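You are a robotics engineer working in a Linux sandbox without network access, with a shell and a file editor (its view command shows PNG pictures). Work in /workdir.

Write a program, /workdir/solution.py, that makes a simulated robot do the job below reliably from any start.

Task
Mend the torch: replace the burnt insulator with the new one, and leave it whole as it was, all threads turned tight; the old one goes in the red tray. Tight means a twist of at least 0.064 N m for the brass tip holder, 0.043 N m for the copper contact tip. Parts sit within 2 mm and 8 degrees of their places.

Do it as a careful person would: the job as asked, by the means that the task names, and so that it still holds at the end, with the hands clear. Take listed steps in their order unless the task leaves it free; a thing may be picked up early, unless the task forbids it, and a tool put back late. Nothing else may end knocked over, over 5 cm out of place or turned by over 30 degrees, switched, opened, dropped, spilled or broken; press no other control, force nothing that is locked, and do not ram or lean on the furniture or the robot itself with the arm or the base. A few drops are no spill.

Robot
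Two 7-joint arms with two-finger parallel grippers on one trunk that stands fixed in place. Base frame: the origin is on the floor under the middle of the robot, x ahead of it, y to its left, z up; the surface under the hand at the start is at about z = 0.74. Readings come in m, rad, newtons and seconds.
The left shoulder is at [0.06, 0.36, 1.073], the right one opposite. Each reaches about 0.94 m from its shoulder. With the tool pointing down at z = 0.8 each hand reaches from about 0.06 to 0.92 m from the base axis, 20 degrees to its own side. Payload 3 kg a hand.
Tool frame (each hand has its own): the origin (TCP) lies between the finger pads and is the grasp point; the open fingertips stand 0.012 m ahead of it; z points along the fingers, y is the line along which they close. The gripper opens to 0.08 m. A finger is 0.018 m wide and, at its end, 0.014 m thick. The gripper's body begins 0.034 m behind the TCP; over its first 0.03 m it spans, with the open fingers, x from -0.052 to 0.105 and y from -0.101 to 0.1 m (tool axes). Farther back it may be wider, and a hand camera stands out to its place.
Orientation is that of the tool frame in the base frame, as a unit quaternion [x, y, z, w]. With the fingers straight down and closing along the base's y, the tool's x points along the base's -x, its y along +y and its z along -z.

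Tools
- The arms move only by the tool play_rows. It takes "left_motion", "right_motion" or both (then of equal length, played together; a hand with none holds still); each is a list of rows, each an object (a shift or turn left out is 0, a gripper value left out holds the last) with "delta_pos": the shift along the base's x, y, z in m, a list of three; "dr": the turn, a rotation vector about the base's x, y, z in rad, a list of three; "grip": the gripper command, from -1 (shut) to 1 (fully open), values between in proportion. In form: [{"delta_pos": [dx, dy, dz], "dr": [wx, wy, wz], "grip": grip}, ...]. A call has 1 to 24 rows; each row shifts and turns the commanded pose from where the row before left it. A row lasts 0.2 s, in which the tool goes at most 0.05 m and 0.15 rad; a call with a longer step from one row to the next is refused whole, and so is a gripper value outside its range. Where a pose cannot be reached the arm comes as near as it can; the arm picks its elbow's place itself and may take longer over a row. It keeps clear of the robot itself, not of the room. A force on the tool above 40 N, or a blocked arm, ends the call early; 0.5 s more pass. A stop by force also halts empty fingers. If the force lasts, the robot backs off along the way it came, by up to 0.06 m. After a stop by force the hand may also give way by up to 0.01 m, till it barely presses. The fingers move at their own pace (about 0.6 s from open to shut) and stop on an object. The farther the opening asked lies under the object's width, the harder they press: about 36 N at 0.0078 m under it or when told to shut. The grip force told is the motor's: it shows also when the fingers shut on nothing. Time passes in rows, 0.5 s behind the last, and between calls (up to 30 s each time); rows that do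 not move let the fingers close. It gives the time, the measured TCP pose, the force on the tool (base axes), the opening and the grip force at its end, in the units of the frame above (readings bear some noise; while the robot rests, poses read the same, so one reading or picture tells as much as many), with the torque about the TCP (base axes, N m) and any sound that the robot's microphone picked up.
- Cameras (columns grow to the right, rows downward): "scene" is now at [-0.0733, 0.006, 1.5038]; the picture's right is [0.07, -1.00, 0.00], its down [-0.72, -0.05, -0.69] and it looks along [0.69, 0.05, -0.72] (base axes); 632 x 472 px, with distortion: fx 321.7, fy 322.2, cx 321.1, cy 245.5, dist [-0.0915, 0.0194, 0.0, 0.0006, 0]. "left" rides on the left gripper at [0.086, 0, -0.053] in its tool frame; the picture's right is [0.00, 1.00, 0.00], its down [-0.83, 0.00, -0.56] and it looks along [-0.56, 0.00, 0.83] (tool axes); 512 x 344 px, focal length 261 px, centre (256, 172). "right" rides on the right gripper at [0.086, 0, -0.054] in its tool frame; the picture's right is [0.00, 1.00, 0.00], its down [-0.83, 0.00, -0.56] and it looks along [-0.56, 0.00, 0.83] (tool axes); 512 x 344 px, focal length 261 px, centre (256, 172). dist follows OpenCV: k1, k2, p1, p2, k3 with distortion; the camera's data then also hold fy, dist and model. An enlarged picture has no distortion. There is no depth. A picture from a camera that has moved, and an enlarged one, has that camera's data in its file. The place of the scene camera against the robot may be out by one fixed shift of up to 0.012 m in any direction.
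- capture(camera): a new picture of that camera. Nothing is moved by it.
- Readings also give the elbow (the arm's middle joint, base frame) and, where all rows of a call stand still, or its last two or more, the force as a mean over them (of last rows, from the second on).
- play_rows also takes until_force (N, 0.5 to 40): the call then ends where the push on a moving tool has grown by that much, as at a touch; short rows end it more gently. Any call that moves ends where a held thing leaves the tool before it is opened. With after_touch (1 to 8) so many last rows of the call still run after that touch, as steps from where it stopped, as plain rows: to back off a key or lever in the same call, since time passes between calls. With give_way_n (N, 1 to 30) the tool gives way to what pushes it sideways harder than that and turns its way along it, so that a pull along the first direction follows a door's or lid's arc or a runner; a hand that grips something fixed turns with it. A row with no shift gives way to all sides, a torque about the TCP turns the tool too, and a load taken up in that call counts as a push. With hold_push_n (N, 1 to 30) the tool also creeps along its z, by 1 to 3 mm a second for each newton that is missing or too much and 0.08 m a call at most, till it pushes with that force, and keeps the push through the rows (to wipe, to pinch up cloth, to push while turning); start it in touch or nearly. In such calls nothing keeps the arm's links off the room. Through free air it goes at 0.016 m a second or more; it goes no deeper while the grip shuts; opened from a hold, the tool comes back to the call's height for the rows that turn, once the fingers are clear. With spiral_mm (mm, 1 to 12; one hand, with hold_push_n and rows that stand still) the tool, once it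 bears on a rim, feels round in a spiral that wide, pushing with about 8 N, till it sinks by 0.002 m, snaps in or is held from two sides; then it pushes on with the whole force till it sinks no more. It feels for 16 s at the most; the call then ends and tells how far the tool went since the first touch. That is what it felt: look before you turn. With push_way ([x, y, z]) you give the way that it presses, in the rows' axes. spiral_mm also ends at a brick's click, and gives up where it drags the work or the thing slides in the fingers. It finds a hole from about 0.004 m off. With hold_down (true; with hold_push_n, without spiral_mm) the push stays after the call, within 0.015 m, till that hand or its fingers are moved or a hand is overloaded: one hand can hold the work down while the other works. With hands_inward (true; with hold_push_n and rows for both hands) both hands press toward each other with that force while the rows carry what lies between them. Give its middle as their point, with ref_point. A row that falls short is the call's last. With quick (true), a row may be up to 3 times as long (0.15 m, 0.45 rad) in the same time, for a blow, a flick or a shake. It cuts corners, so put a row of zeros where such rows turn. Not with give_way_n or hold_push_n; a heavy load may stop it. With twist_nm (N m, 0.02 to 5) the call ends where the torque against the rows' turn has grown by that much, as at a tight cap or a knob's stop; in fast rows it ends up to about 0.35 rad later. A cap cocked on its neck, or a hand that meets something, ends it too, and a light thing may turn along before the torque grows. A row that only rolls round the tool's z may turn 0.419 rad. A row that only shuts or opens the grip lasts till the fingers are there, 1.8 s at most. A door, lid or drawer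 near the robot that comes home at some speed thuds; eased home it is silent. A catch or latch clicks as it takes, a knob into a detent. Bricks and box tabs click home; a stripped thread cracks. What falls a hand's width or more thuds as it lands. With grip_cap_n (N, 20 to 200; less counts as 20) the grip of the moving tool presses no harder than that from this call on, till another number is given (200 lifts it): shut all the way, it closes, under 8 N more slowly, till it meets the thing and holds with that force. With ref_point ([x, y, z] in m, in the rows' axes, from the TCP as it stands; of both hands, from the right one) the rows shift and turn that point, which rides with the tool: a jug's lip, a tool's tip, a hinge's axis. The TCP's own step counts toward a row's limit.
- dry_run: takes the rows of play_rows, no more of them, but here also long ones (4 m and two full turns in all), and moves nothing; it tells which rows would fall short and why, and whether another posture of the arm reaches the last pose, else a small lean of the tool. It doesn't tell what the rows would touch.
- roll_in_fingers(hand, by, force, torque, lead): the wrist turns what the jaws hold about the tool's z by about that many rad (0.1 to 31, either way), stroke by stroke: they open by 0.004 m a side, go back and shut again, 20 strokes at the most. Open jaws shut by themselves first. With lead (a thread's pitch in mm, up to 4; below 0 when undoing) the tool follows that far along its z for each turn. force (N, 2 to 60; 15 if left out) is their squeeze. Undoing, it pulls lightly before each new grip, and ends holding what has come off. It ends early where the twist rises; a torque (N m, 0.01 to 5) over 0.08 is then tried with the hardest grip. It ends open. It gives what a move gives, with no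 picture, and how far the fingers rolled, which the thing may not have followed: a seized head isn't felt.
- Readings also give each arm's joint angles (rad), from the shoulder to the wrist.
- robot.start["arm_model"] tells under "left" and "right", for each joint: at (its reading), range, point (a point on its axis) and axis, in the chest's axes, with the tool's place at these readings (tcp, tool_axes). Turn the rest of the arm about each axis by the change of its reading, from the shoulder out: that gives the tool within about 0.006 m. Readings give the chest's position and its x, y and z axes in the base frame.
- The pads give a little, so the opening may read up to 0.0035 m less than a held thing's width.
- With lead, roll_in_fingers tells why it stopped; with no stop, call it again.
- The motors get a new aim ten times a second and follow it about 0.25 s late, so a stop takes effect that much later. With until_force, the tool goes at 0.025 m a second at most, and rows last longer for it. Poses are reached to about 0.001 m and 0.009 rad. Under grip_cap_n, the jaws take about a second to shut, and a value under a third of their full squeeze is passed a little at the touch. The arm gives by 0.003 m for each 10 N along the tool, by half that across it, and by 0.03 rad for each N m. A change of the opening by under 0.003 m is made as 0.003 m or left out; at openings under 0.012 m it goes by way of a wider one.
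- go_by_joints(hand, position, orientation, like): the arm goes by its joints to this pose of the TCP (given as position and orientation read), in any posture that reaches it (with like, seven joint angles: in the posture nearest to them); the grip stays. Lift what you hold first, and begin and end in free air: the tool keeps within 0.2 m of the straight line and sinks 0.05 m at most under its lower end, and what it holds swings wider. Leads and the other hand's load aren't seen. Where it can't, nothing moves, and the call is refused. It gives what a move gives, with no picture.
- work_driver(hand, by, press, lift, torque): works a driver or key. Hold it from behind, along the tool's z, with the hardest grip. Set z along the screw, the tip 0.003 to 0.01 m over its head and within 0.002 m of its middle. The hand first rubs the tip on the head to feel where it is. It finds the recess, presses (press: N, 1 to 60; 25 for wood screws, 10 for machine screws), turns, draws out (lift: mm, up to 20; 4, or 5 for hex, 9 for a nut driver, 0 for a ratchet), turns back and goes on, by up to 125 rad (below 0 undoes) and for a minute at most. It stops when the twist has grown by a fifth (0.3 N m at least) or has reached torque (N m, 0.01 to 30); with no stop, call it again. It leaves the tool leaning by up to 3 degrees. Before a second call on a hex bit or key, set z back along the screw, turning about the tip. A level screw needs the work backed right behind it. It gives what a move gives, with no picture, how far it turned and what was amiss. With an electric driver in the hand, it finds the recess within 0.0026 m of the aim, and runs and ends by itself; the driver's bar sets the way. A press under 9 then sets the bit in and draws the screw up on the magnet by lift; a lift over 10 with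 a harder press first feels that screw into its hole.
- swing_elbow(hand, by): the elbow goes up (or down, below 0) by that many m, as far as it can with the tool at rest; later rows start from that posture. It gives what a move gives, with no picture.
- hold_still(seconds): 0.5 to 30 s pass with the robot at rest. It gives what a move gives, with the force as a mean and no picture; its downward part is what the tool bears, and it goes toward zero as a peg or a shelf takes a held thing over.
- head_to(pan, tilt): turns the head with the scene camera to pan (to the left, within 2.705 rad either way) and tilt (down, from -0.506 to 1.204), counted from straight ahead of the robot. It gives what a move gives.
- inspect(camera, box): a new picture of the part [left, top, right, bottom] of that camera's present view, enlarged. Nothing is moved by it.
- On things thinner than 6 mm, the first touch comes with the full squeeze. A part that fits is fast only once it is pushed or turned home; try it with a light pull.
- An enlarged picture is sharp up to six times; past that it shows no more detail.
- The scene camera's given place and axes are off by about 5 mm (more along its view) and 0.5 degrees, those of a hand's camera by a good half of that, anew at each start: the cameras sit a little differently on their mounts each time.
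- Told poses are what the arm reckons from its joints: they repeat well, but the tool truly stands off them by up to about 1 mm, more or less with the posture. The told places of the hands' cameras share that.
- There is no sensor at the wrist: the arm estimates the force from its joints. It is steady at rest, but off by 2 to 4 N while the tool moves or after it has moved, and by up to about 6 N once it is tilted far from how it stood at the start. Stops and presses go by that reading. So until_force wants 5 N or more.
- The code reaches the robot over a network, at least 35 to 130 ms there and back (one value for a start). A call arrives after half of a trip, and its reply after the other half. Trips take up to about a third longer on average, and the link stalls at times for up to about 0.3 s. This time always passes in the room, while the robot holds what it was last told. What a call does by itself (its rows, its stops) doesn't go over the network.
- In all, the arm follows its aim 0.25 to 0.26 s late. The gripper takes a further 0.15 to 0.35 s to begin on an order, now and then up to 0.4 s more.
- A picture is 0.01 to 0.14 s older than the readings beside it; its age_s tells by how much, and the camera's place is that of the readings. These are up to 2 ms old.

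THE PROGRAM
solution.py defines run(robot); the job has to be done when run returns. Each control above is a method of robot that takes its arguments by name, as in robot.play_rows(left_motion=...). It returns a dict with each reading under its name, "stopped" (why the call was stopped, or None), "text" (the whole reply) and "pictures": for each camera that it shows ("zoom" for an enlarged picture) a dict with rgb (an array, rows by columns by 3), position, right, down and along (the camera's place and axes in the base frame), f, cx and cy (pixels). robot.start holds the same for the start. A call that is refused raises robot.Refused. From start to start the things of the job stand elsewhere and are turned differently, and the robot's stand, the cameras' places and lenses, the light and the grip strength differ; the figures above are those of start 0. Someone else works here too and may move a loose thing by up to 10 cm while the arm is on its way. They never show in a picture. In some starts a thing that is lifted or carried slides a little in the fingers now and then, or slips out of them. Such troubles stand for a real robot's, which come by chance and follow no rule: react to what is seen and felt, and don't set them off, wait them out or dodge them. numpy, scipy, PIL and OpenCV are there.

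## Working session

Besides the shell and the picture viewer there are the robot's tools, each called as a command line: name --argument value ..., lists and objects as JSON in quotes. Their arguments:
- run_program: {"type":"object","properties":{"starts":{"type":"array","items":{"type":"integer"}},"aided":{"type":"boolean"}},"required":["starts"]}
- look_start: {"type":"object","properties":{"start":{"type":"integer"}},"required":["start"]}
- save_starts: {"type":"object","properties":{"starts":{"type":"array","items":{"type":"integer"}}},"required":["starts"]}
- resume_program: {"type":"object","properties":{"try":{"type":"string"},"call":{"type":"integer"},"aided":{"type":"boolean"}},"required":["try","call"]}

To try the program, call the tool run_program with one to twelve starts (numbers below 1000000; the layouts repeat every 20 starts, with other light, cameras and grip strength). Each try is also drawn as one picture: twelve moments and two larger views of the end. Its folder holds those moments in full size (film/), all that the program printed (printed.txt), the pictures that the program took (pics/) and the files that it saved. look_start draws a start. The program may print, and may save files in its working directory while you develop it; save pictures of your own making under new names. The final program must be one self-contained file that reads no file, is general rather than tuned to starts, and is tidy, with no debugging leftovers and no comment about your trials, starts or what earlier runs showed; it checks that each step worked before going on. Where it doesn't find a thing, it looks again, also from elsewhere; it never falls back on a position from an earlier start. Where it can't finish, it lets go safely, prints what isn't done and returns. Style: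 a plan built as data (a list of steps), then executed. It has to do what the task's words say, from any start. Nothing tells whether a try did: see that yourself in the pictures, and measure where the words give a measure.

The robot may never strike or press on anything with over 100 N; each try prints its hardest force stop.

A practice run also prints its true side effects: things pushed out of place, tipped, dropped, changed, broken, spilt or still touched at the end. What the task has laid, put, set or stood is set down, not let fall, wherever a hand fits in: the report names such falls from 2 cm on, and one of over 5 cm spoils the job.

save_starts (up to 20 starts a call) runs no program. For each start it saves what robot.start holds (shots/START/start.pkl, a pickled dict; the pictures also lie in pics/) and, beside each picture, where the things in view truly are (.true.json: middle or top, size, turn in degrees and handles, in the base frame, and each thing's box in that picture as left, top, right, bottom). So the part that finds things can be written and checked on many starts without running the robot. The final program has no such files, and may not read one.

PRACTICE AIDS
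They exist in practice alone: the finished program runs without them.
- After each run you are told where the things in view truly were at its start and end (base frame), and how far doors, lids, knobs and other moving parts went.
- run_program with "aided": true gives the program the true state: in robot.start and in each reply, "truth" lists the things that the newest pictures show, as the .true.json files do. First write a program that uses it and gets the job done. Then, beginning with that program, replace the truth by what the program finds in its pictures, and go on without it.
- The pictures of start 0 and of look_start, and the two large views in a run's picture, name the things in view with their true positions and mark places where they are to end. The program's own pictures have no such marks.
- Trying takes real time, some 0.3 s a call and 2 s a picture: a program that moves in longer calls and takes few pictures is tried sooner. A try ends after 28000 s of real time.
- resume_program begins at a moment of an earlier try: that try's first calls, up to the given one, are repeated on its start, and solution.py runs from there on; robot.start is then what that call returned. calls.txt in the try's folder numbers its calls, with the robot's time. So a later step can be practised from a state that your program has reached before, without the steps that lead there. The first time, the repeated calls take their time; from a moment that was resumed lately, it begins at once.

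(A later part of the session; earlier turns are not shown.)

```bash
cd /workdir && sed -n 1,430p src/e_job.py
```

```text
# ---------------------------------------------------------------- the job

GOOD_MATCH = 0.22       # for a part that is expected at a place
SURE_MATCH = 0.35       # for one that is searched for
FAINT_MATCH = 0.1       # for one on the torch or in the jaws, which blur its edges
ATTEMPTS = 20
YAWS = np.arange(-16, 17) * 15 * DEG
TILTS = np.array([0, -25, 25, -35, 35]) * DEG
SHIFTS = (0.0, -0.005, 0.005)
STEEP_TILT = 50 * DEG   # the most that the hand can tilt with its fingertips at the table
NUDGES = np.vstack([np.zeros(3), circle(1.0, count=6)[0][[0, 3, 1, 4, 2, 5]], circle(2.0, count=8)[0]])


def hover(part):
    """The TCP over a part's foot when the open fingers are just clear of it."""
    return part.height + FINGERTIP + 0.012


def gape(part):
    """The opening with which the fingers go round a part."""
    return part.width + SPARE


def is_upright(attitude):
    return attitude[2, 2] > 0.9


@dataclass(frozen=True)
class Grip:
    """A way to take a part that stands or lies."""
    part: Part
    foot: np.ndarray
    attitude: np.ndarray
    yaw: float
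    tilt: float
    lean: float             # the tilt that then brings the part upright
    drawback: float
    slant: float = 0.0      # how far the jaws are off square with a lying part
    shift: float = 0.0      # how far they are off its middle, across the way they close

    @property
    def end_to_end(self):
        return abs(self.slant) > 60 * DEG

    @property
    def width(self):
        return self.part.height if self.end_to_end else self.part.width

    @property
    def opening(self):
        return self.width + SPARE * (3 if self.slant and not self.end_to_end else 1)

    @property
    def place(self):
        """Where the TCP goes."""
        part, top, lowest = self.part, self.attitude[:, 2], finger_depth(self.tilt) + 0.0015
        foot = self.foot + turned(UP, self.yaw) @ AHEAD * self.shift
        if is_upright(self.attitude):
            return foot + UP * max(part.grip, lowest)
        floor = foot[2] + top[2] * part.height / 2 - part.radius
        return at_height(foot + top * (part.height / 2 if self.slant else part.grip - 0.002), floor + lowest)


def grips(part, foot, attitude):
    """The ways to take a part.

    One that has fallen over is best taken with the hand tilted steeply over its top, since tilting
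    the hand the other way then stands it up. Any other grip only serves to lay it down ready for that.
    """
    if is_upright(attitude):
        return [Grip(part, foot, attitude, yaw, tilt, tilt, abs(tilt) * 0.1 + 2 * abs(shift), 0.0, shift)
                for yaw in YAWS for tilt in (0.0, -15 * DEG, -25 * DEG) for shift in SHIFTS]
    ends = [(foot, attitude)]
    if part.either_way_up:
        ends.append((foot + attitude[:, 2] * part.height, turned(UP, math.pi) @ attitude))
    prone = 90 * DEG + part.droop
    ways = [Grip(part, *end, heading_of(end[1][:, 2]), STEEP_TILT, STEEP_TILT - prone, 0.0) for end in ends]
    slants = np.array([0, -1, 1]) * (40 if part is NOZZLE else 90) * DEG
    for half_turns, slant, tilt, shift in itertools.product(range(-2, 3), slants, TILTS, SHIFTS):
        yaw = heading_of(attitude[:, 2]) + half_turns * math.pi + slant
        lean = tilt + (prone if half_turns % 2 else -prone)
        drawback = (0.04 if slant else 0.03) + abs(tilt) * 0.02 + 2 * abs(shift)
        ways.append(Grip(part, foot, attitude, yaw, tilt, lean, drawback, slant, shift))
    return ways


class Job:
    """The steps of the repair."""

    def __init__(self, robot):
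        readings = dict(robot.start)
        self.head = Head(robot)
        self.left, self.right = self.arms = Arm(robot, "left", readings), Arm(robot, "right", readings)
        self.bench = None
        self.block = None
        self.missed = []        # the yaws at which the hand has failed to take the present part

    # ------------------------------------------------------------ getting about

    def working_arm(self):
        return max(self.arms, key=lambda arm: apart(arm.aim, arm.home))

    def arm_for(self, place):
        """The left arm does the work unless a place is much nearer to the right one."""
        left, right = (apart(place, arm.shoulder) for arm in self.arms)
        return self.right if right < left - (0.1 if left < 0.76 else 0.0) else self.left

    def park_hands(self):
        for arm in self.arms:
            arm.park()

    def travel(self, arm, place, yaw, tilt=0.0):
        """Takes a hand to a place from above, with the other hand out of the way."""
        (self.right if arm is self.left else self.left).park()
        if apart(arm.aim, place) > 0.025 or abs(yaw - arm.yaw) + abs(tilt - arm.tilt) > 0.02:
            if arm.twisted and not arm.held:
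                arm.park()
            height = arm.axis[2] + TRAVEL + (0.045 if arm.held is NOZZLE or tilt or arm.tilt else 0.0)
            arm.rise(height)
            arm.go(at_height(place, max(height, place[2])), yaw, tilt)
        if np.linalg.norm(arm.aim - place) > 0.002:
            arm.go(place, yaw, step=0.03)

    def survey_over(self, arm, place):
        """Goes high over a place and brings the map round it up to date."""
        self.travel(arm, arm.nearest_to(at_height(place, arm.axis[2] + TRAVEL + 0.025)), 0.0)
        self.glance(arm)

    def roomiest(self, part, poses, drawbacks, least=-0.5):
        """Which of some (arm, place, yaw, tilt, opening) leaves most room round the hand at a part."""
        room = self.bench.clearances(poses, part)
        merit = room - drawbacks - [0.001 * abs(pose[2]) for pose in poses]
        merit[room < least] = -math.inf
        if room.max() < least:
            raise NoRoom(f"there is no room for the hand at the {part.name}")
        note("room", part, poses[merit.argmax()][1], room=room[merit.argmax()] * 1e3, pose=np.array(poses[merit.argmax()][2:4]) / DEG, opening=poses[merit.argmax()][4], arm=poses[merit.argmax()][0].side)
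        return merit.argmax()

    # ------------------------------------------------------------ looking round

    def lookouts(self):
        """Cameras that overlook the table, one after another."""
        yield self.head
        for arm in self.arms:
            arm.go(np.array([0.36, 0.12 * arm.sign, 1.25]), 0.0, 0.0)
            yield arm
            arm.park()

    def sight_torch(self):
        """The middle of the blue stand and the foot of the nozzle next to it, roughly."""
        for camera in self.lookouts():
            view = camera.look()
            top = TopView(view, ROUGH_TABLE + 0.01, view.table_tint())
            table = grown(opened(top.bare(), 0.02), 0.05)
            for area, stand, _ in blobs(opened(top.tinted(TINT_STAND, 0.5) & table, 0.004))[:3]:
                if area < 0.001:
                    break
                guess = at_height(stand, ROUGH_TABLE + NOZZLE.seat)
                foot, match = fit_part(camera.look(guess + UP * 0.04, 0.17), NOZZLE, guess, (AHEAD, LEFT), 0.11)
                note("torch", None, foot, match=match)
                if match > GOOD_MATCH:
                    return stand, foot
        raise Trouble("the torch is not to be seen")

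    def glance(self, arm):
        """Brings the map of the bench up to date with what a hand sees from where it is."""
        view = arm.look()
        top = TopView(view, arm.axis[2] + 0.004, arm.tint, finger_mask(arm, view))
        self.bench.update(top)
        return top

    def surveys(self, *places):
        """Top views of the bench: over the given places, then from either side of the torch."""
        stations = [(self.arm_for(place), place - AHEAD * 0.1) for place in places]
        for arm in sorted(self.arms, key=lambda arm: apart(arm.aim, arm.home), reverse=True):
            stations.append((arm, arm.axis + [-0.17, 0.1 * arm.sign, 0]))
        for arm, place in stations:
            self.travel(arm, arm.nearest_to(at_height(place, arm.axis[2] + 0.42)), 0.0)
            yield self.glance(arm)

    def tint_limit(self, place):
        """How far a part's colour may be off at a place. The tray casts a red light."""
        return 0.7 if self.bench.in_tray(place) else 0.5

    def sight(self, arm, part, foot, ways, reach, needed=GOOD_MATCH):
        """The foot of an upright part near a guess, or None; also the picture."""
        view = arm.look(foot + UP * part.height / 2, 0.012 + np.max(reach) + 0.7 * part.height)
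        found, match = fit_part(view, part, foot, ways, reach)
        off_tint = arm.off_tint(view, part, found)
        note("sight", part, found, match=match, tint=off_tint, view=view, moved=found - foot)
        return (found if match > needed and off_tint < self.tint_limit(found) else None), view

    def sight_lying(self, arm, part, middle, reach, heading=0.0, spread=math.pi):
        """The foot and attitude of a part that lies on its side near a guess, or None."""
        view = arm.look(middle, 0.02 + reach + 0.7 * part.height)
        foot, attitude, match = fit_lying(view, part, middle, reach, heading, spread)
        off_tint = arm.off_tint(view, part, foot, attitude)
        note("lying", part, foot, match=match, tint=off_tint, view=view, axis=attitude[:, 2], heading=heading_of(attitude[:, 2]) / DEG)
        return (foot, attitude) if match > GOOD_MATCH and off_tint < self.tint_limit(foot) else None

    def sight_on_torch(self, arm, part, over=0.006):
        """Where a part's foot appears on the torch, up to so far over its seat, or None; also the picture."""
        if not arm.held:
            self.travel(arm, arm.axis + UP * (max(part.seat + hover(part), STUD_TOP + 0.024) + over), arm.yaw)
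        ways, reach = (UP, arm.attitude[:, 1]), (over / 2 + 0.001, 0.0016)
        needed = GOOD_MATCH if part.pitch else FAINT_MATCH
        return self.sight(arm, part, arm.axis + UP * (part.seat + over / 2), ways, reach, needed)

    def is_seated(self, arm, part):
        """Tells whether a part is down in its seat; in doubt, the far side is viewed as well."""
        gaps = []
        for _ in range(2):
            foot, _ = self.sight_on_torch(arm, part)
            if foot is not None:
                gaps.append(foot[2] - arm.axis[2] - part.seat)
                if np.mean(gaps) < 0.0008 + 0.0004 * len(gaps):
                    return True
            low, high = arm.yaw_range(arm.axis)
            arm.roll(np.clip(arm.yaw + math.copysign(math.pi, low + high - 2 * arm.yaw), low, high) - arm.yaw)
        return False

    def identify(self, part, eye, point):
        """Looks from close by for a part, upright or lying, that eye has seen in line with point."""
        arm = self.arm_for(point)
        floor = arm.axis[2] + self.bench.floor_at(point)
        standing, lying = (point + (eye - point) * (floor + rise - point[2]) / (eye[2] - point[2])
                           for rise in (part.height / 2, part.radius))
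        if part is TIP and self.bench.block[cell_of(standing)]:
            floor = arm.axis[2] + BLOCK_TOP - TIP_SHANK
        self.travel(arm, arm.nearest_to(at_height(lying, arm.axis[2] + TRAVEL + 0.025)), 0.0)
        reach = 0.015 + 0.25 * part.height
        view = arm.look(lying, 0.02 + reach + 0.7 * part.height)
        foot, match = fit_part(view, part, at_height(standing, floor), (AHEAD, LEFT), reach)
        fits = [(foot, UPRIGHT, match)]
        if match < SURE_MATCH:
            fits.append(fit_lying(view, part, lying, reach, 0.0, math.pi))
        foot, attitude, match = max(fits, key=lambda fit: fit[2])
        note("identify", part, foot, match=[fit[2] for fit in fits], view=view, axis=attitude[:, 2], up=attitude[2, 2], tint=arm.off_tint(view, part, foot, attitude), out=str(stands_out(view, part, foot, attitude, arm.tint, arm.off_tint(view, part, foot, attitude))))
        needed = GOOD_MATCH if part in (BURNT, HOLDER, TIP) else SURE_MATCH     # these have weak edges
        off_tint = arm.off_tint(view, part, foot, attitude)
        if (match > needed and off_tint < 0.42 and stands_out(view, part, foot, attitude, arm.tint, off_tint)
                and not self.bench.is_taken(foot)):
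            self.bench.places[part] = foot, attitude
        return part in self.bench.places

    def search(self, part):
        """Finds a part anywhere on the table, beginning where it last stood or was held."""
        last, tried = self.working_arm().position, []
        if part in self.bench.places:
            last = body_points(part, *self.bench.places.pop(part)).mean(0)
            if self.identify(part, last + UP, last):
                return
        for top in self.surveys(last):
            for point in self.bench.suspects(part, top, last):
                if all(apart(point, other) > 0.012 for other in tried):
                    tried.append(point)
                    if self.identify(part, top.view.eye, point):
                        return
        raise Setback(f"the {part.name} is not to be found")

    # ------------------------------------------------------------ on the table

    def locate(self, arm, part, foot, yaw):
        """Views a standing part from two sides; returns its foot, with the hand over it at about that yaw."""
        def look(reach):
            found, view = self.sight(arm, part, foot, (AHEAD, LEFT), reach)
            if found is None:
                raise Setback(f"the {part.name} is no longer where it stood")
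            sightings.append((view.eye, found))
            return found, view

        sightings = []
        high = foot + UP * (hover(part) + 0.02)
        all_round = [(arm, high, angle, 0.0, gape(part)) for angle in YAWS if arm.can_take(high, angle, 0.0)]
        if self.bench.clearances(all_round, part).min() < 0.008:
            high = at_height(foot, arm.axis[2] + TRAVEL)
        self.travel(arm, high, yaw + math.copysign(90 * DEG, sum(arm.yaw_range(foot)) - 2 * yaw))
        foot, view = look(0.012)
        if part.hexagon:
            yaw += off_by(fit_spin(view, part, foot) - yaw, 60 * DEG)
        arm.go(at_height(foot, high[2]), yaw)
        arm.go(foot + UP * hover(part), step=0.03)
        look(0.004)
        return at_height(crossing(sightings), foot[2])

    def reluctance(self, arm, yaw, preferred):
        """What counts against a pose: the other arm than the preferred one, and a yaw that has failed."""
        return 0.02 * (arm is not preferred) + 0.01 * sum(abs(yaw - missed) < 35 * DEG for missed in self.missed)

    def best_grip(self, part):
        """The arm and the way to take a part that leave most room."""
        place = self.bench.places[part]
        for_tray = part is BURNT and apart(place[0], self.right.shoulder) < 0.72
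        nearest = self.right if for_tray else self.arm_for(place[0])
        self.survey_over(nearest, place[0])
        ways = list(itertools.product(self.arms, grips(part, *place)))
        poses = [(arm, grip.place, grip.yaw, grip.tilt, grip.opening) for arm, grip in ways]
        drawbacks = [grip.drawback + self.reluctance(arm, grip.yaw, nearest) for arm, grip in ways]
        return ways[self.roomiest(part, poses, drawbacks, 0.0 if self.missed else -0.012)]

    def drag_clear(self, part):
        """Draws a part that the jaws cannot get round a little way out, with the shut fingertips on top of it."""
        points = body_points(part, *self.bench.places[part])
        top = at_height(points.mean(0), points[:, 2].max())
        way = self.bench.way_out(part, top)
        ways = list(itertools.product(self.arms, YAWS, TILTS))
        poses, ends = ([(arm, top + way * along + UP * finger_depth(tilt), yaw, tilt, 0.0) for arm, yaw, tilt in ways]
                       for along in (0.004, 0.024))
        drawbacks = [0.03 * abs(tilt) + self.reluctance(arm, yaw, self.arm_for(top)) for arm, yaw, tilt in ways]
        arm, place, yaw, tilt, _ = poses[self.roomiest(part, poses, drawbacks - self.bench.clearances(ends, part))]
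        self.missed.append(yaw)
        arm.open(0.0)
        self.travel(arm, place + UP * 0.012, yaw, tilt)
        arm.feel_down(place - UP * 0.004)
        arm.move(arm.aim - UP * 0.0015)
        note("drag", part, arm.position, moved=arm.position - place, way=way, force=arm.force)
        arm.move(arm.aim + way * 0.02, step=0.003)
        note("dragged", part, arm.position, force=arm.force)
        arm.move(arm.aim + UP * 0.005, step=0.001)
        self.missed.clear()

    def take(self, part):
        """Takes a part from the table or the block; returns the arm."""
        try:
            arm, grip = self.best_grip(part)
        except NoRoom:
            self.drag_clear(part)
            raise Setback(f"the {part.name} had to be drawn clear first") from None
        self.missed.append(grip.yaw)
        arm.open(grip.opening)
        if grip.lean or grip.shift:
            self.close_in_askew(arm, grip)
        else:
            self.close_in(arm, part, self.locate(arm, part, grip.foot, grip.yaw))
        del self.bench.places[part]
        self.missed.clear()
        arm.move(arm.aim + UP * 0.012, step=0.004)
        return arm

    def pick_up(self, part):
        """Takes a part upright in the middle of an upright hand, if need be after moving it; returns the arm."""
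        for _ in range(5):
            arm = self.take(part)
            if not arm.lean and abs(arm.offset[0]) < 0.003:
                return arm
            self.put_aside(arm, part)
        raise Trouble(f"the {part.name} cannot be stood up")

    def lower_fingers(self, arm, part, place):
        if arm.feel_down(place, 8.0, 0.004) > place[2] + 0.002:
            raise Setback(f"something is in the way of the fingers at the {part.name}")
        arm.go(place, within=0.0005)

    def close_in(self, arm, part, foot):
        """Lowers the open fingers round an upright part and grips it."""
        self.lower_fingers(arm, part, foot + UP * part.grip)
        if part not in self.bench.stack:
            seen, _ = self.sight(arm, part, foot, (AHEAD, LEFT), 0.004)
            if seen is None or apart(seen, foot) > 0.003:
                raise Setback(f"the {part.name} is not between the fingers")
            arm.apparent = arm.attitude.T @ (seen - arm.position)
        arm.shut_on(part, foot)

    def close_in_askew(self, arm, grip):
        """Grips a part that lies, or one that is too hemmed in for an upright hand over its middle."""
        part, attitude = grip.part, grip.attitude
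        heading = heading_of(attitude[:, 2])
        self.travel(arm, grip.place + UP * 0.045, grip.yaw, grip.tilt)
        if is_upright(attitude):
            foot, _ = self.sight(arm, part, grip.foot, (AHEAD, LEFT), 0.008)
        else:
            middle = grip.foot + attitude[:, 2] * part.height / 2
            foot, attitude = self.sight_lying(arm, part, middle, 0.012, heading, 18 * DEG) or (None, attitude)
        if foot is None:
            raise Setback(f"the {part.name} is no longer where it was")
        place = replace(grip, foot=foot, attitude=attitude).place
        arm.go(at_height(place, arm.aim[2]), grip.yaw + off_by(heading_of(attitude[:, 2]) - heading, 2 * math.pi))
        self.lower_fingers(arm, part, place)
        swing = turned(UP, 0.0 if grip.end_to_end else grip.slant)      # the jaws turn the part square with them
        arm.shut_on(part, place + swing @ (foot - place), swing @ attitude, grip.lean, grip.width)
        arm.offset[1] = -arm.held_axes[1, 2] * part.height / 2

    def let_go(self, arm, part):
        """Opens the hand on a part that is borne, and draws it clear."""
        arm.open(arm.width + SPARE if arm.held else gape(part))
        arm.go(arm.aim + UP * (hover(part) - part.grip + 0.006), step=0.01)

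    def resting_pose(self, arm, part, spots):
        """The spot, yaw and tilt for setting the held part down: upright if the grip allows, else ready for that."""
        upright = abs(arm.lean) < STEEP_TILT
        if upright:
            tilts = arm.lean + np.array([0, 6, 12, 18] if arm.lean else [0]) * DEG
        else:
            tilts = [arm.lean - math.copysign(90 * DEG + part.droop, arm.lean)]
        ways = list(itertools.product(spots, YAWS, tilts))
        drawbacks = np.array([0.05 * apart(spot, spots[0]) + 0.1 * (tilt - tilts[0]) for spot, _, tilt in ways])
        if not upright:
            headings = [(spot, heading_of(attitude_of(yaw, tilt) @ arm.held_axes[:, 2])) for spot, yaw, tilt in ways]
            next_grips = [(arm, spot + UP * 0.016, heading + aside * DEG, STEEP_TILT, gape(part))
                          for spot, heading in headings for aside in (-8, 8)]
            drawbacks -= 2 * self.bench.clearances(next_grips, part).reshape(-1, 2).min(1)
        poses = [(arm, arm.place_over(*way), *way[1:], arm.width + SPARE) for way in ways]
        return ways[self.roomiest(part, poses, drawbacks)]

    def touch_down(self, arm, part, spot, yaw, tilt):
        """Lowers the held part, which may have slid down in the fingers, until the surface at a spot bears it."""
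        place = arm.place_over(spot, yaw, tilt)
        slack = 0.008 + 0.4 * part.grip
        self.travel(arm, place + UP * (slack + 0.003), yaw, tilt)
        if arm.feel_down(place - UP * 0.008) > place[2] + slack:
            raise Setback(f"something is in the way under the {part.name}")

    def leave(self, arm, part, z):
        """Lets go of a part that rests at the height z, and notes where it has come to rest."""
        foot = at_height(arm.foot, z)
        top = arm.attitude @ arm.held_axes[:, 2]
        self.let_go(arm, part)
        if arm.lean:
            self.travel(arm, at_height(foot, arm.axis[2] + TRAVEL), 0.0)
        if top[2] > 0.9:
            foot, _ = self.sight(arm, part, foot, (AHEAD, LEFT), 0.012 if arm.lean else 0.008)
            place = None if foot is None else (foot, UPRIGHT)
        else:
            middle = at_height(foot + top * part.height / 2, z + part.radius)
            place = self.sight_lying(arm, part, middle, 0.02, heading_of(top), 24 * DEG)
        if place is None:
            raise Setback(f"the {part.name} has not stayed where it was put")
        self.bench.places[part] = place
```

```bash
cd /workdir && sed -n 430,830p src/e_job.py
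```

```text
        self.bench.places[part] = place

    def set_down(self, arm, part, choose_spots):
        """Sets the held part down on a spot that is chosen anew from what the hand sees on its way."""
        spot, yaw, tilt = self.resting_pose(arm, part, choose_spots())
        for _ in range(4):
            self.survey_over(arm, spot)
            spot, yaw, tilt = self.resting_pose(arm, part, choose_spots())
            if apart(spot, arm.aim) < 0.08:
                break
        self.touch_down(arm, part, spot, yaw, tilt)
        self.leave(arm, part, spot[2])

    def put_on_table(self, arm, part):
        """The nozzle, which is tall, goes well out of the way."""
        ahead, aside = (-0.15, 0.39) if part is NOZZLE else (-0.12, 0.08)
        wanted = arm.axis + [ahead, aside if arm is self.left and part is not BURNT else 0.0, 0]
        self.set_down(arm, part, lambda: self.bench.free_spots(part, arm, wanted))

    def put_in_tray(self, arm, part):
        def middle_of_tray():
            depth = depth_in(self.bench.tray)
            if depth.max() < 0.02:
                list(self.surveys())
                raise Setback("the red tray is no longer where it stood")
            return [at_height(GRID[depth > depth.max() - 0.004].mean(0), arm.axis[2] + TRAY_FLOOR)]

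        self.set_down(arm, part, middle_of_tray)

    def put_in_block(self, arm, part):
        """Stands the contact tip in a hole of the block, after a touch that tells how it sits in the jaws."""
        self.survey_over(arm, self.block)
        hole = self.block
        _, yaw, tilt = self.resting_pose(arm, part, [hole])
        for above, reach in ((0.06, 0.025), (0.02, 0.003)):
            self.travel(arm, hole + UP * (part.grip + above), yaw)
            view = arm.look(hole, reach + 0.02)
            hole, match = fit_circles(view, hole, (3.7 * MM,), (AHEAD, LEFT), reach)
            note("hole", None, hole, match=match, view=view)
            if match < 0.4:
                raise Setback("the holes in the wooden block are not to be seen")
        self.touch_down(arm, part, self.block, yaw, tilt)
        arm.offset = arm.attitude.T @ (at_height(arm.foot, hole[2]) - arm.position)
        arm.move(arm.aim + UP * 0.003, rest=1)
        if not arm.lean:
            arm.offset = self.in_hand(arm, part, arm.offset, AHEAD, 0.008)
        if not self.insert(arm, hole, 1.0 * MM):
            self.put_on_table(arm, part)        # for a new grip
            raise Setback(f"the {part.name} does not go into the block")
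        arm.feel_down(arm.aim - UP * TIP_SHANK)
        self.leave(arm, part, hole[2] - TIP_SHANK)

    def put_aside(self, arm, part):
        """The tray is on the right arm's side and the block on the left arm's."""
        if part is BURNT and arm is self.right and not arm.lean:
            self.put_in_tray(arm, part)
        elif part is TIP and arm is self.left and abs(arm.lean) < STEEP_TILT:
            self.put_in_block(arm, part)
        else:
            self.put_on_table(arm, part)

    # ------------------------------------------------------------ on the torch

    def in_hand(self, arm, part, offset, way, reach):
        """Where the held part's foot appears in the tool frame, within reach of a guess along one way."""
        axes = arm.attitude
        foot = arm.position + axes @ offset
        view = arm.look(foot + UP * part.height / 2, 0.018 + 0.7 * part.height)
        found, match = fit_part(view, part, foot, (axes @ way, axes @ LEFT), (reach, 0.0012), axes @ FINGERS_DOWN)
        note("in hand", part, found, match=match, view=view, moved=axes.T @ (found - foot))
        if match < FAINT_MATCH:
            raise Setback(f"the {part.name} is not to be seen in the fingers")
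        return axes.T @ (found - arm.position)

    def check_grip(self, arm, part):
        """Makes sure that a part has not slid in the jaws, and measures where they have centred it."""
        apparent = self.in_hand(arm, part, arm.apparent, UP, 0.003 + 0.35 * part.grip)
        if abs(apparent[2] - arm.apparent[2]) > 0.0012 + 0.015 * part.grip:
            raise Setback(f"the {part.name} has slid in the fingers")
        arm.offset[1] = apparent[1]

    def insert(self, arm, entry, play):
        """Probes lightly with the held part's foot round entry; tells whether it has sunk past that height."""
        for nudge in NUDGES:
            arm.line_up(entry + nudge * 1.2 * play + UP * 0.0015, 0.45 * play)
            arm.move(arm.aim - UP * 0.0045, step=0.001, rest=1)
            note("probe", arm.held, arm.foot, moved=arm.foot - entry, force=arm.force)
            if arm.foot[2] < entry[2] - 0.0016:
                return True
            arm.move(arm.aim + UP * 0.005)
        return False

    def stroke_from(self, arm, spin, way):
        """The first and last yaw of the longest stroke with the jaws on a hexagon's flats."""
        low, high = arm.yaw_range(arm.axis)
        yaws = spin + np.arange(-6, 6) * 60 * DEG
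        yaws = yaws[(yaws > low) & (yaws < high)]
        return (yaws[0], yaws[-1])[::way]

    def grip_on_torch(self, arm, part, way):
        """Grips a part on the torch, a threaded one so that it can be turned that way (1 undoes)."""
        self.travel(arm, arm.axis + UP * TRAVEL, 0.0)
        arm.open(gape(part))
        foot, view = self.sight_on_torch(arm, part, self.way_in(part))
        if foot is None:
            foot = arm.axis + UP * part.seat    # hard to see, or gone: the jaws will tell
        if part.pitch:
            first, _ = self.stroke_from(arm, fit_spin(view, part, foot), way)
            arm.roll(first - arm.yaw)
        arm.go(at_height(arm.axis, arm.aim[2]))
        self.close_in(arm, part, at_height(arm.axis, foot[2]))

    def regrip(self, arm, part, yaw, height):
        """Takes a new grip on a part that its thread holds with its foot at that height."""
        foot = at_height(arm.axis, height)
        arm.open(gape(part))
        arm.roll(yaw - arm.yaw)
        arm.go(foot + UP * part.grip, within=0.0006)
        arm.shut_on(part, foot)

    def is_free(self, arm):
        """Tells by a light pull whether the held part is off its thread."""
        start = arm.position[2]
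        arm.move(at_height(arm.aim, start + 0.003), rest=2)
        rise = arm.position[2] - start
        note("pull", arm.held, arm.position, rise=rise, force=arm.force)
        if rise < 0.0017:
            arm.move(at_height(arm.aim, start))
        return rise >= 0.0017

    def unscrew(self, arm, part):
        first, last = self.stroke_from(arm, arm.yaw, 1)
        height = arm.foot[2]
        while height < arm.axis[2] + part.seat + 2 * THREAD_TURNS * part.pitch:
            arm.roll(last - first)
            height += part.pitch * (last - first) / (2 * math.pi)
            if self.is_free(arm):
                return
            self.regrip(arm, part, first, height)
        raise Trouble(f"the {part.name} does not come undone")

    def start_thread(self, arm, part):
        """Sets the held part on its thread and turns it until that has bitten."""
        start = arm.axis + UP * (part.seat + THREAD_TURNS * part.pitch)
        first, last = self.stroke_from(arm, arm.yaw, -1)
        for nudge in NUDGES[:3]:
            arm.rise(start[2] + part.grip + 0.008)
            arm.roll(first - arm.yaw)
            arm.line_up(start + nudge * 0.7 * MM + UP * 0.003, 0.3 * MM)
            arm.feel_down(arm.aim - UP * 0.007, step=0.001)
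            note("touch", part, arm.foot, moved=arm.foot - start, force=arm.force)
            arm.move(arm.aim - UP * 0.001)
            arm.roll(last - first)
            if not self.is_free(arm):
                return start[2] - part.pitch * (first - last) / (2 * math.pi)
        raise Setback(f"the thread of the {part.name} does not bite")

    def screw_down(self, arm, part, height):
        """Turns a part whose thread has bitten, from that height on, until the jaws give on it."""
        first, last = self.stroke_from(arm, arm.yaw, -1)
        seat = arm.axis[2] + part.seat
        while height > seat - THREAD_TURNS * part.pitch:
            self.regrip(arm, part, first, max(height, seat))
            height -= part.pitch * (first - last) / (2 * math.pi)
            if height > seat + 0.2 * part.pitch:
                arm.roll(last - first)
            elif self.jaws_ride_up(arm, last) if part is TIP else self.pads_slip(arm, part, last):
                return
        raise Setback(f"the {part.name} does not come tight")

    def jaws_ride_up(self, arm, last):
        """One stroke; tells whether it ended where the hexagon stood still and pried the jaws apart."""
        opening = arm.opening
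        while arm.yaw > last + 0.01:
            arm.roll(-15 * DEG)
            opening = min(opening, arm.opening)
            note("twist", TIP, None, opening=arm.opening, mNm=arm.readings["left_wrist_torque"][2] * 1e3, grip=arm.readings["left_grasp_force"])
            if arm.opening > opening + 0.0006:
                note("ride", TIP, arm.foot, opening=arm.opening - opening, yaw=arm.yaw / DEG)
                return True
        return False

    def pads_slip(self, arm, part, last):
        """One stroke; tells whether the hexagon stood still under the pads in the last of it."""
        spins = []
        for angle in (last + 30 * DEG - arm.yaw, -30 * DEG):
            arm.roll(angle)
            note("twist", part, None, opening=arm.opening, mNm=arm.readings["left_wrist_torque"][2] * 1e3, grip=arm.readings["left_grasp_force"])
            foot, view = self.sight_on_torch(arm, part, 0.002)
            if foot is None:
                return False
            spins.append(fit_spin(view, part, foot))
        note("spins", part, foot, spins=np.array(spins) / DEG)
        return abs(off_by(spins[1] - spins[0], 60 * DEG)) < 10 * DEG

    def slide_home(self, arm, part):
        """Lowers the held part down the torch, easing it past where it catches."""
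        seat = arm.axis[2] + part.seat
        for _ in range(3):
            arm.feel_down(arm.aim - UP * (arm.foot[2] - seat + 0.003), 7.0, 0.002)
            note("down", part, arm.foot, short=arm.foot[2] - seat, force=arm.force)
            if arm.foot[2] < seat + (0.016 if part is NOZZLE else 0.003):
                return
            if not self.insert(arm, at_height(arm.axis, arm.foot[2]), 0.4 * MM):
                return

    def snap_home(self, arm, part):
        """Pushes the held nozzle into its seat, harder each time until it is heard to snap."""
        arm.snapped = False
        for force, beyond in ((22.0, 0.007), (29.0, 0.010), (35.0, 0.014)):
            depth = (arm.aim + arm.attitude @ arm.offset - arm.axis)[2] - part.seat + beyond
            arm.move(arm.aim - UP * depth, step=depth / MOST_ROWS, until_force=max(5.0, force - arm.force[2]))
            note("push", part, arm.foot, short=arm.foot[2] - arm.axis[2] - part.seat, force=arm.force)
            if arm.snapped:
                break
        arm.move(at_height(arm.aim, arm.position[2]))

    def way_in(self, part):
        """How far over its seat a part can rest on the torch."""
        return min(self.bench.top_of_torch(part) - part.seat, 0.027)

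    # ------------------------------------------------------------ the steps

    def find_torch(self):
        """Finds the torch and calibrates each hand on it."""
        stand, foot = self.sight_torch()
        mouth = foot + UP * NOZZLE.height
        for arm in self.arms:
            self.park_hands()
            arm.calibrate(mouth)
            mouth = arm.axis + UP * MOUTH
            arm.tint = arm.look().table_tint()
        self.bench = Bench(self.left.axis, heading_of(stand - foot[:2]))

    def map_bench(self):
        """Makes sure, before anything is taken apart, that the things the job needs are there."""
        for top in self.surveys():
            wood = top.tinted(TINT_BLOCK, 0.2) & disc(self.bench.axis, 0.3) & ~self.bench.walls
            for area, middle, mask in blobs(opened(grown(wood, CELL), 0.012))[:1]:
                if area > 0.001:
                    self.block = top.view.behind(at_height(middle, top.z), self.bench.level + BLOCK_TOP)
                    self.bench.block = mask
        if self.block is None or not self.bench.tray.any():
            raise Trouble("the wooden block or the red tray is not to be seen")
        self.search(NEW)
        self.glance(self.working_arm())
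        self.bench.fixtures = self.bench.clutter & self.bench.seen & ~grown(self.bench.tray, 0.008)

    def take_off(self, part):
        """Takes a part off the torch and puts it aside."""
        if part in self.bench.stack:
            arm = self.right if part is BURNT else self.left
            self.grip_on_torch(arm, part, 1)
            if part.pitch:
                self.unscrew(arm, part)
            clear = at_height(arm.aim, arm.axis[2] + self.bench.top_of_torch(part) + part.grip + 0.014)
            if arm.move(clear, step=0.004):
                raise Trouble(f"the {part.name} does not come off")
            self.bench.stack.remove(part)
            self.put_aside(arm, part)
        elif part is BURNT:
            self.check_tray(part)
        else:
            self.put_aside(self.pick_up(part), part)

    def put_on(self, part):
        """Puts a part on the torch and makes it fast."""
        if part in self.bench.stack:
            arm = self.left
            self.grip_on_torch(arm, part, -1)
            height = arm.foot[2]
            if part.pitch and self.is_free(arm):
                height = self.start_thread(arm, part)
        else:
            arm = self.pick_up(part)
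            entry = arm.axis + UP * self.bench.top_of_torch(part)
            self.travel(arm, entry + UP * (part.grip + 0.015), arm.yaw)
            self.check_grip(arm, part)
            if part.pitch:
                height = self.start_thread(arm, part)
            else:
                if part is NOZZLE:
                    entry = arm.axis + UP * (DIFFUSER.seat + DIFFUSER.height)
                    arm.feel_down(entry + UP * (part.grip + 0.006), step=0.004)
                if not self.insert(arm, entry, 0.4 * MM):
                    raise Setback(f"the {part.name} does not go onto the torch")
            self.bench.stack.append(part)
        if part.pitch:
            self.screw_down(arm, part, height)
        else:
            self.slide_home(arm, part)
            if part is NOZZLE:
                self.snap_home(arm, part)
        self.let_go(arm, part)
        if not self.is_seated(arm, part):
            raise Setback(f"the {part.name} is not in its seat")

    def check_tray(self, part):
        """Makes sure that a part lies in the red tray, and puts it there if it does not."""
        for _ in range(4):
            self.search(part)
            self.glance(self.working_arm())
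            if self.bench.in_tray(self.bench.places[part][0]):
                return
            self.put_aside(self.pick_up(part), part)
        raise Trouble(f"the {part.name} cannot be brought to the tray")

    # ------------------------------------------------------------ when things go wrong

    def recover(self, part=None):
        """Frees the hand after a setback and finds out where the part is."""
        arm = self.working_arm()
        if arm.held:
            self.free_hand(arm)
        elif part:
            arm.open(gape(part))
            if apart(arm.position, arm.axis) < 0.03 and part not in self.bench.places:
                self.feel_for(arm, part)
            if part not in self.bench.stack:
                self.search(part)
        else:
            self.park_hands()

    def feel_for(self, arm, part):
        """Finds out with the jaws whether a part is on the torch."""
        if part not in self.bench.stack:
            self.bench.stack.append(part)
        try:
            self.grip_on_torch(arm, part, 1)
        except Setback:
            self.bench.stack.remove(part)
        self.let_go(arm, part)

    def free_hand(self, arm):
        if arm.held in self.bench.stack:
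            self.let_go(arm, arm.held)
        elif arm.held:
            self.put_aside(arm, arm.held)

    def carry_out(self, step, parts):
        """Does one step of the plan, anew after each setback."""
        for attempt in range(ATTEMPTS):
            try:
                if attempt:
                    self.recover(*parts)
                return step(self, *parts)
            except Setback as setback:
                print(f"Trying again: {setback}.")
                note("SLIP", None, None, why=str(setback))
        raise Trouble("too many setbacks")

    def withdraw(self):
        """Sets down what a hand still holds and takes both hands away, as far as that can be done."""
        arm = self.working_arm()
        for action in (lambda: self.free_hand(arm), self.park_hands):
            try:
                action()
            except (Trouble, arm.robot.Refused) as trouble:
                print(f"While withdrawing: {trouble}.")


PLAN = (
    ("clear the view", Job.park_hands, ()),
    ("find the torch", Job.find_torch, ()),
    ("map the bench", Job.map_bench, ()),
    ("pull off the nozzle", Job.take_off, (NOZZLE,)),
    ("unscrew the contact tip", Job.take_off, (TIP,)),
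    ("lift off the diffuser", Job.take_off, (DIFFUSER,)),
    ("unscrew the tip holder", Job.take_off, (HOLDER,)),
    ("lift off the spacer", Job.take_off, (SPACER,)),
    ("put the burnt insulator in the tray", Job.take_off, (BURNT,)),
    ("fit the new insulator", Job.put_on, (NEW,)),
    ("fit the spacer", Job.put_on, (SPACER,)),
    ("screw the tip holder tight", Job.put_on, (HOLDER,)),
    ("fit the diffuser", Job.put_on, (DIFFUSER,)),
    ("screw the contact tip tight", Job.put_on, (TIP,)),
    ("push the nozzle on", Job.put_on, (NOZZLE,)),
    ("check the tray", Job.check_tray, (BURNT,)),
    ("take the hands away", Job.park_hands, ()),
)


def run(robot):
    job = Job(robot)
    for number, (title, step, parts) in enumerate(PLAN):
        try:
            note("step", None, None, title=title, job=job)
            job.carry_out(step, parts)
        except (Trouble, robot.Refused) as trouble:
            print(f"Stopped: {trouble}. Not done:", "; ".join(title for title, _, _ in PLAN[number:]))
            job.withdraw()
            return
    print("The torch is mended.")
```

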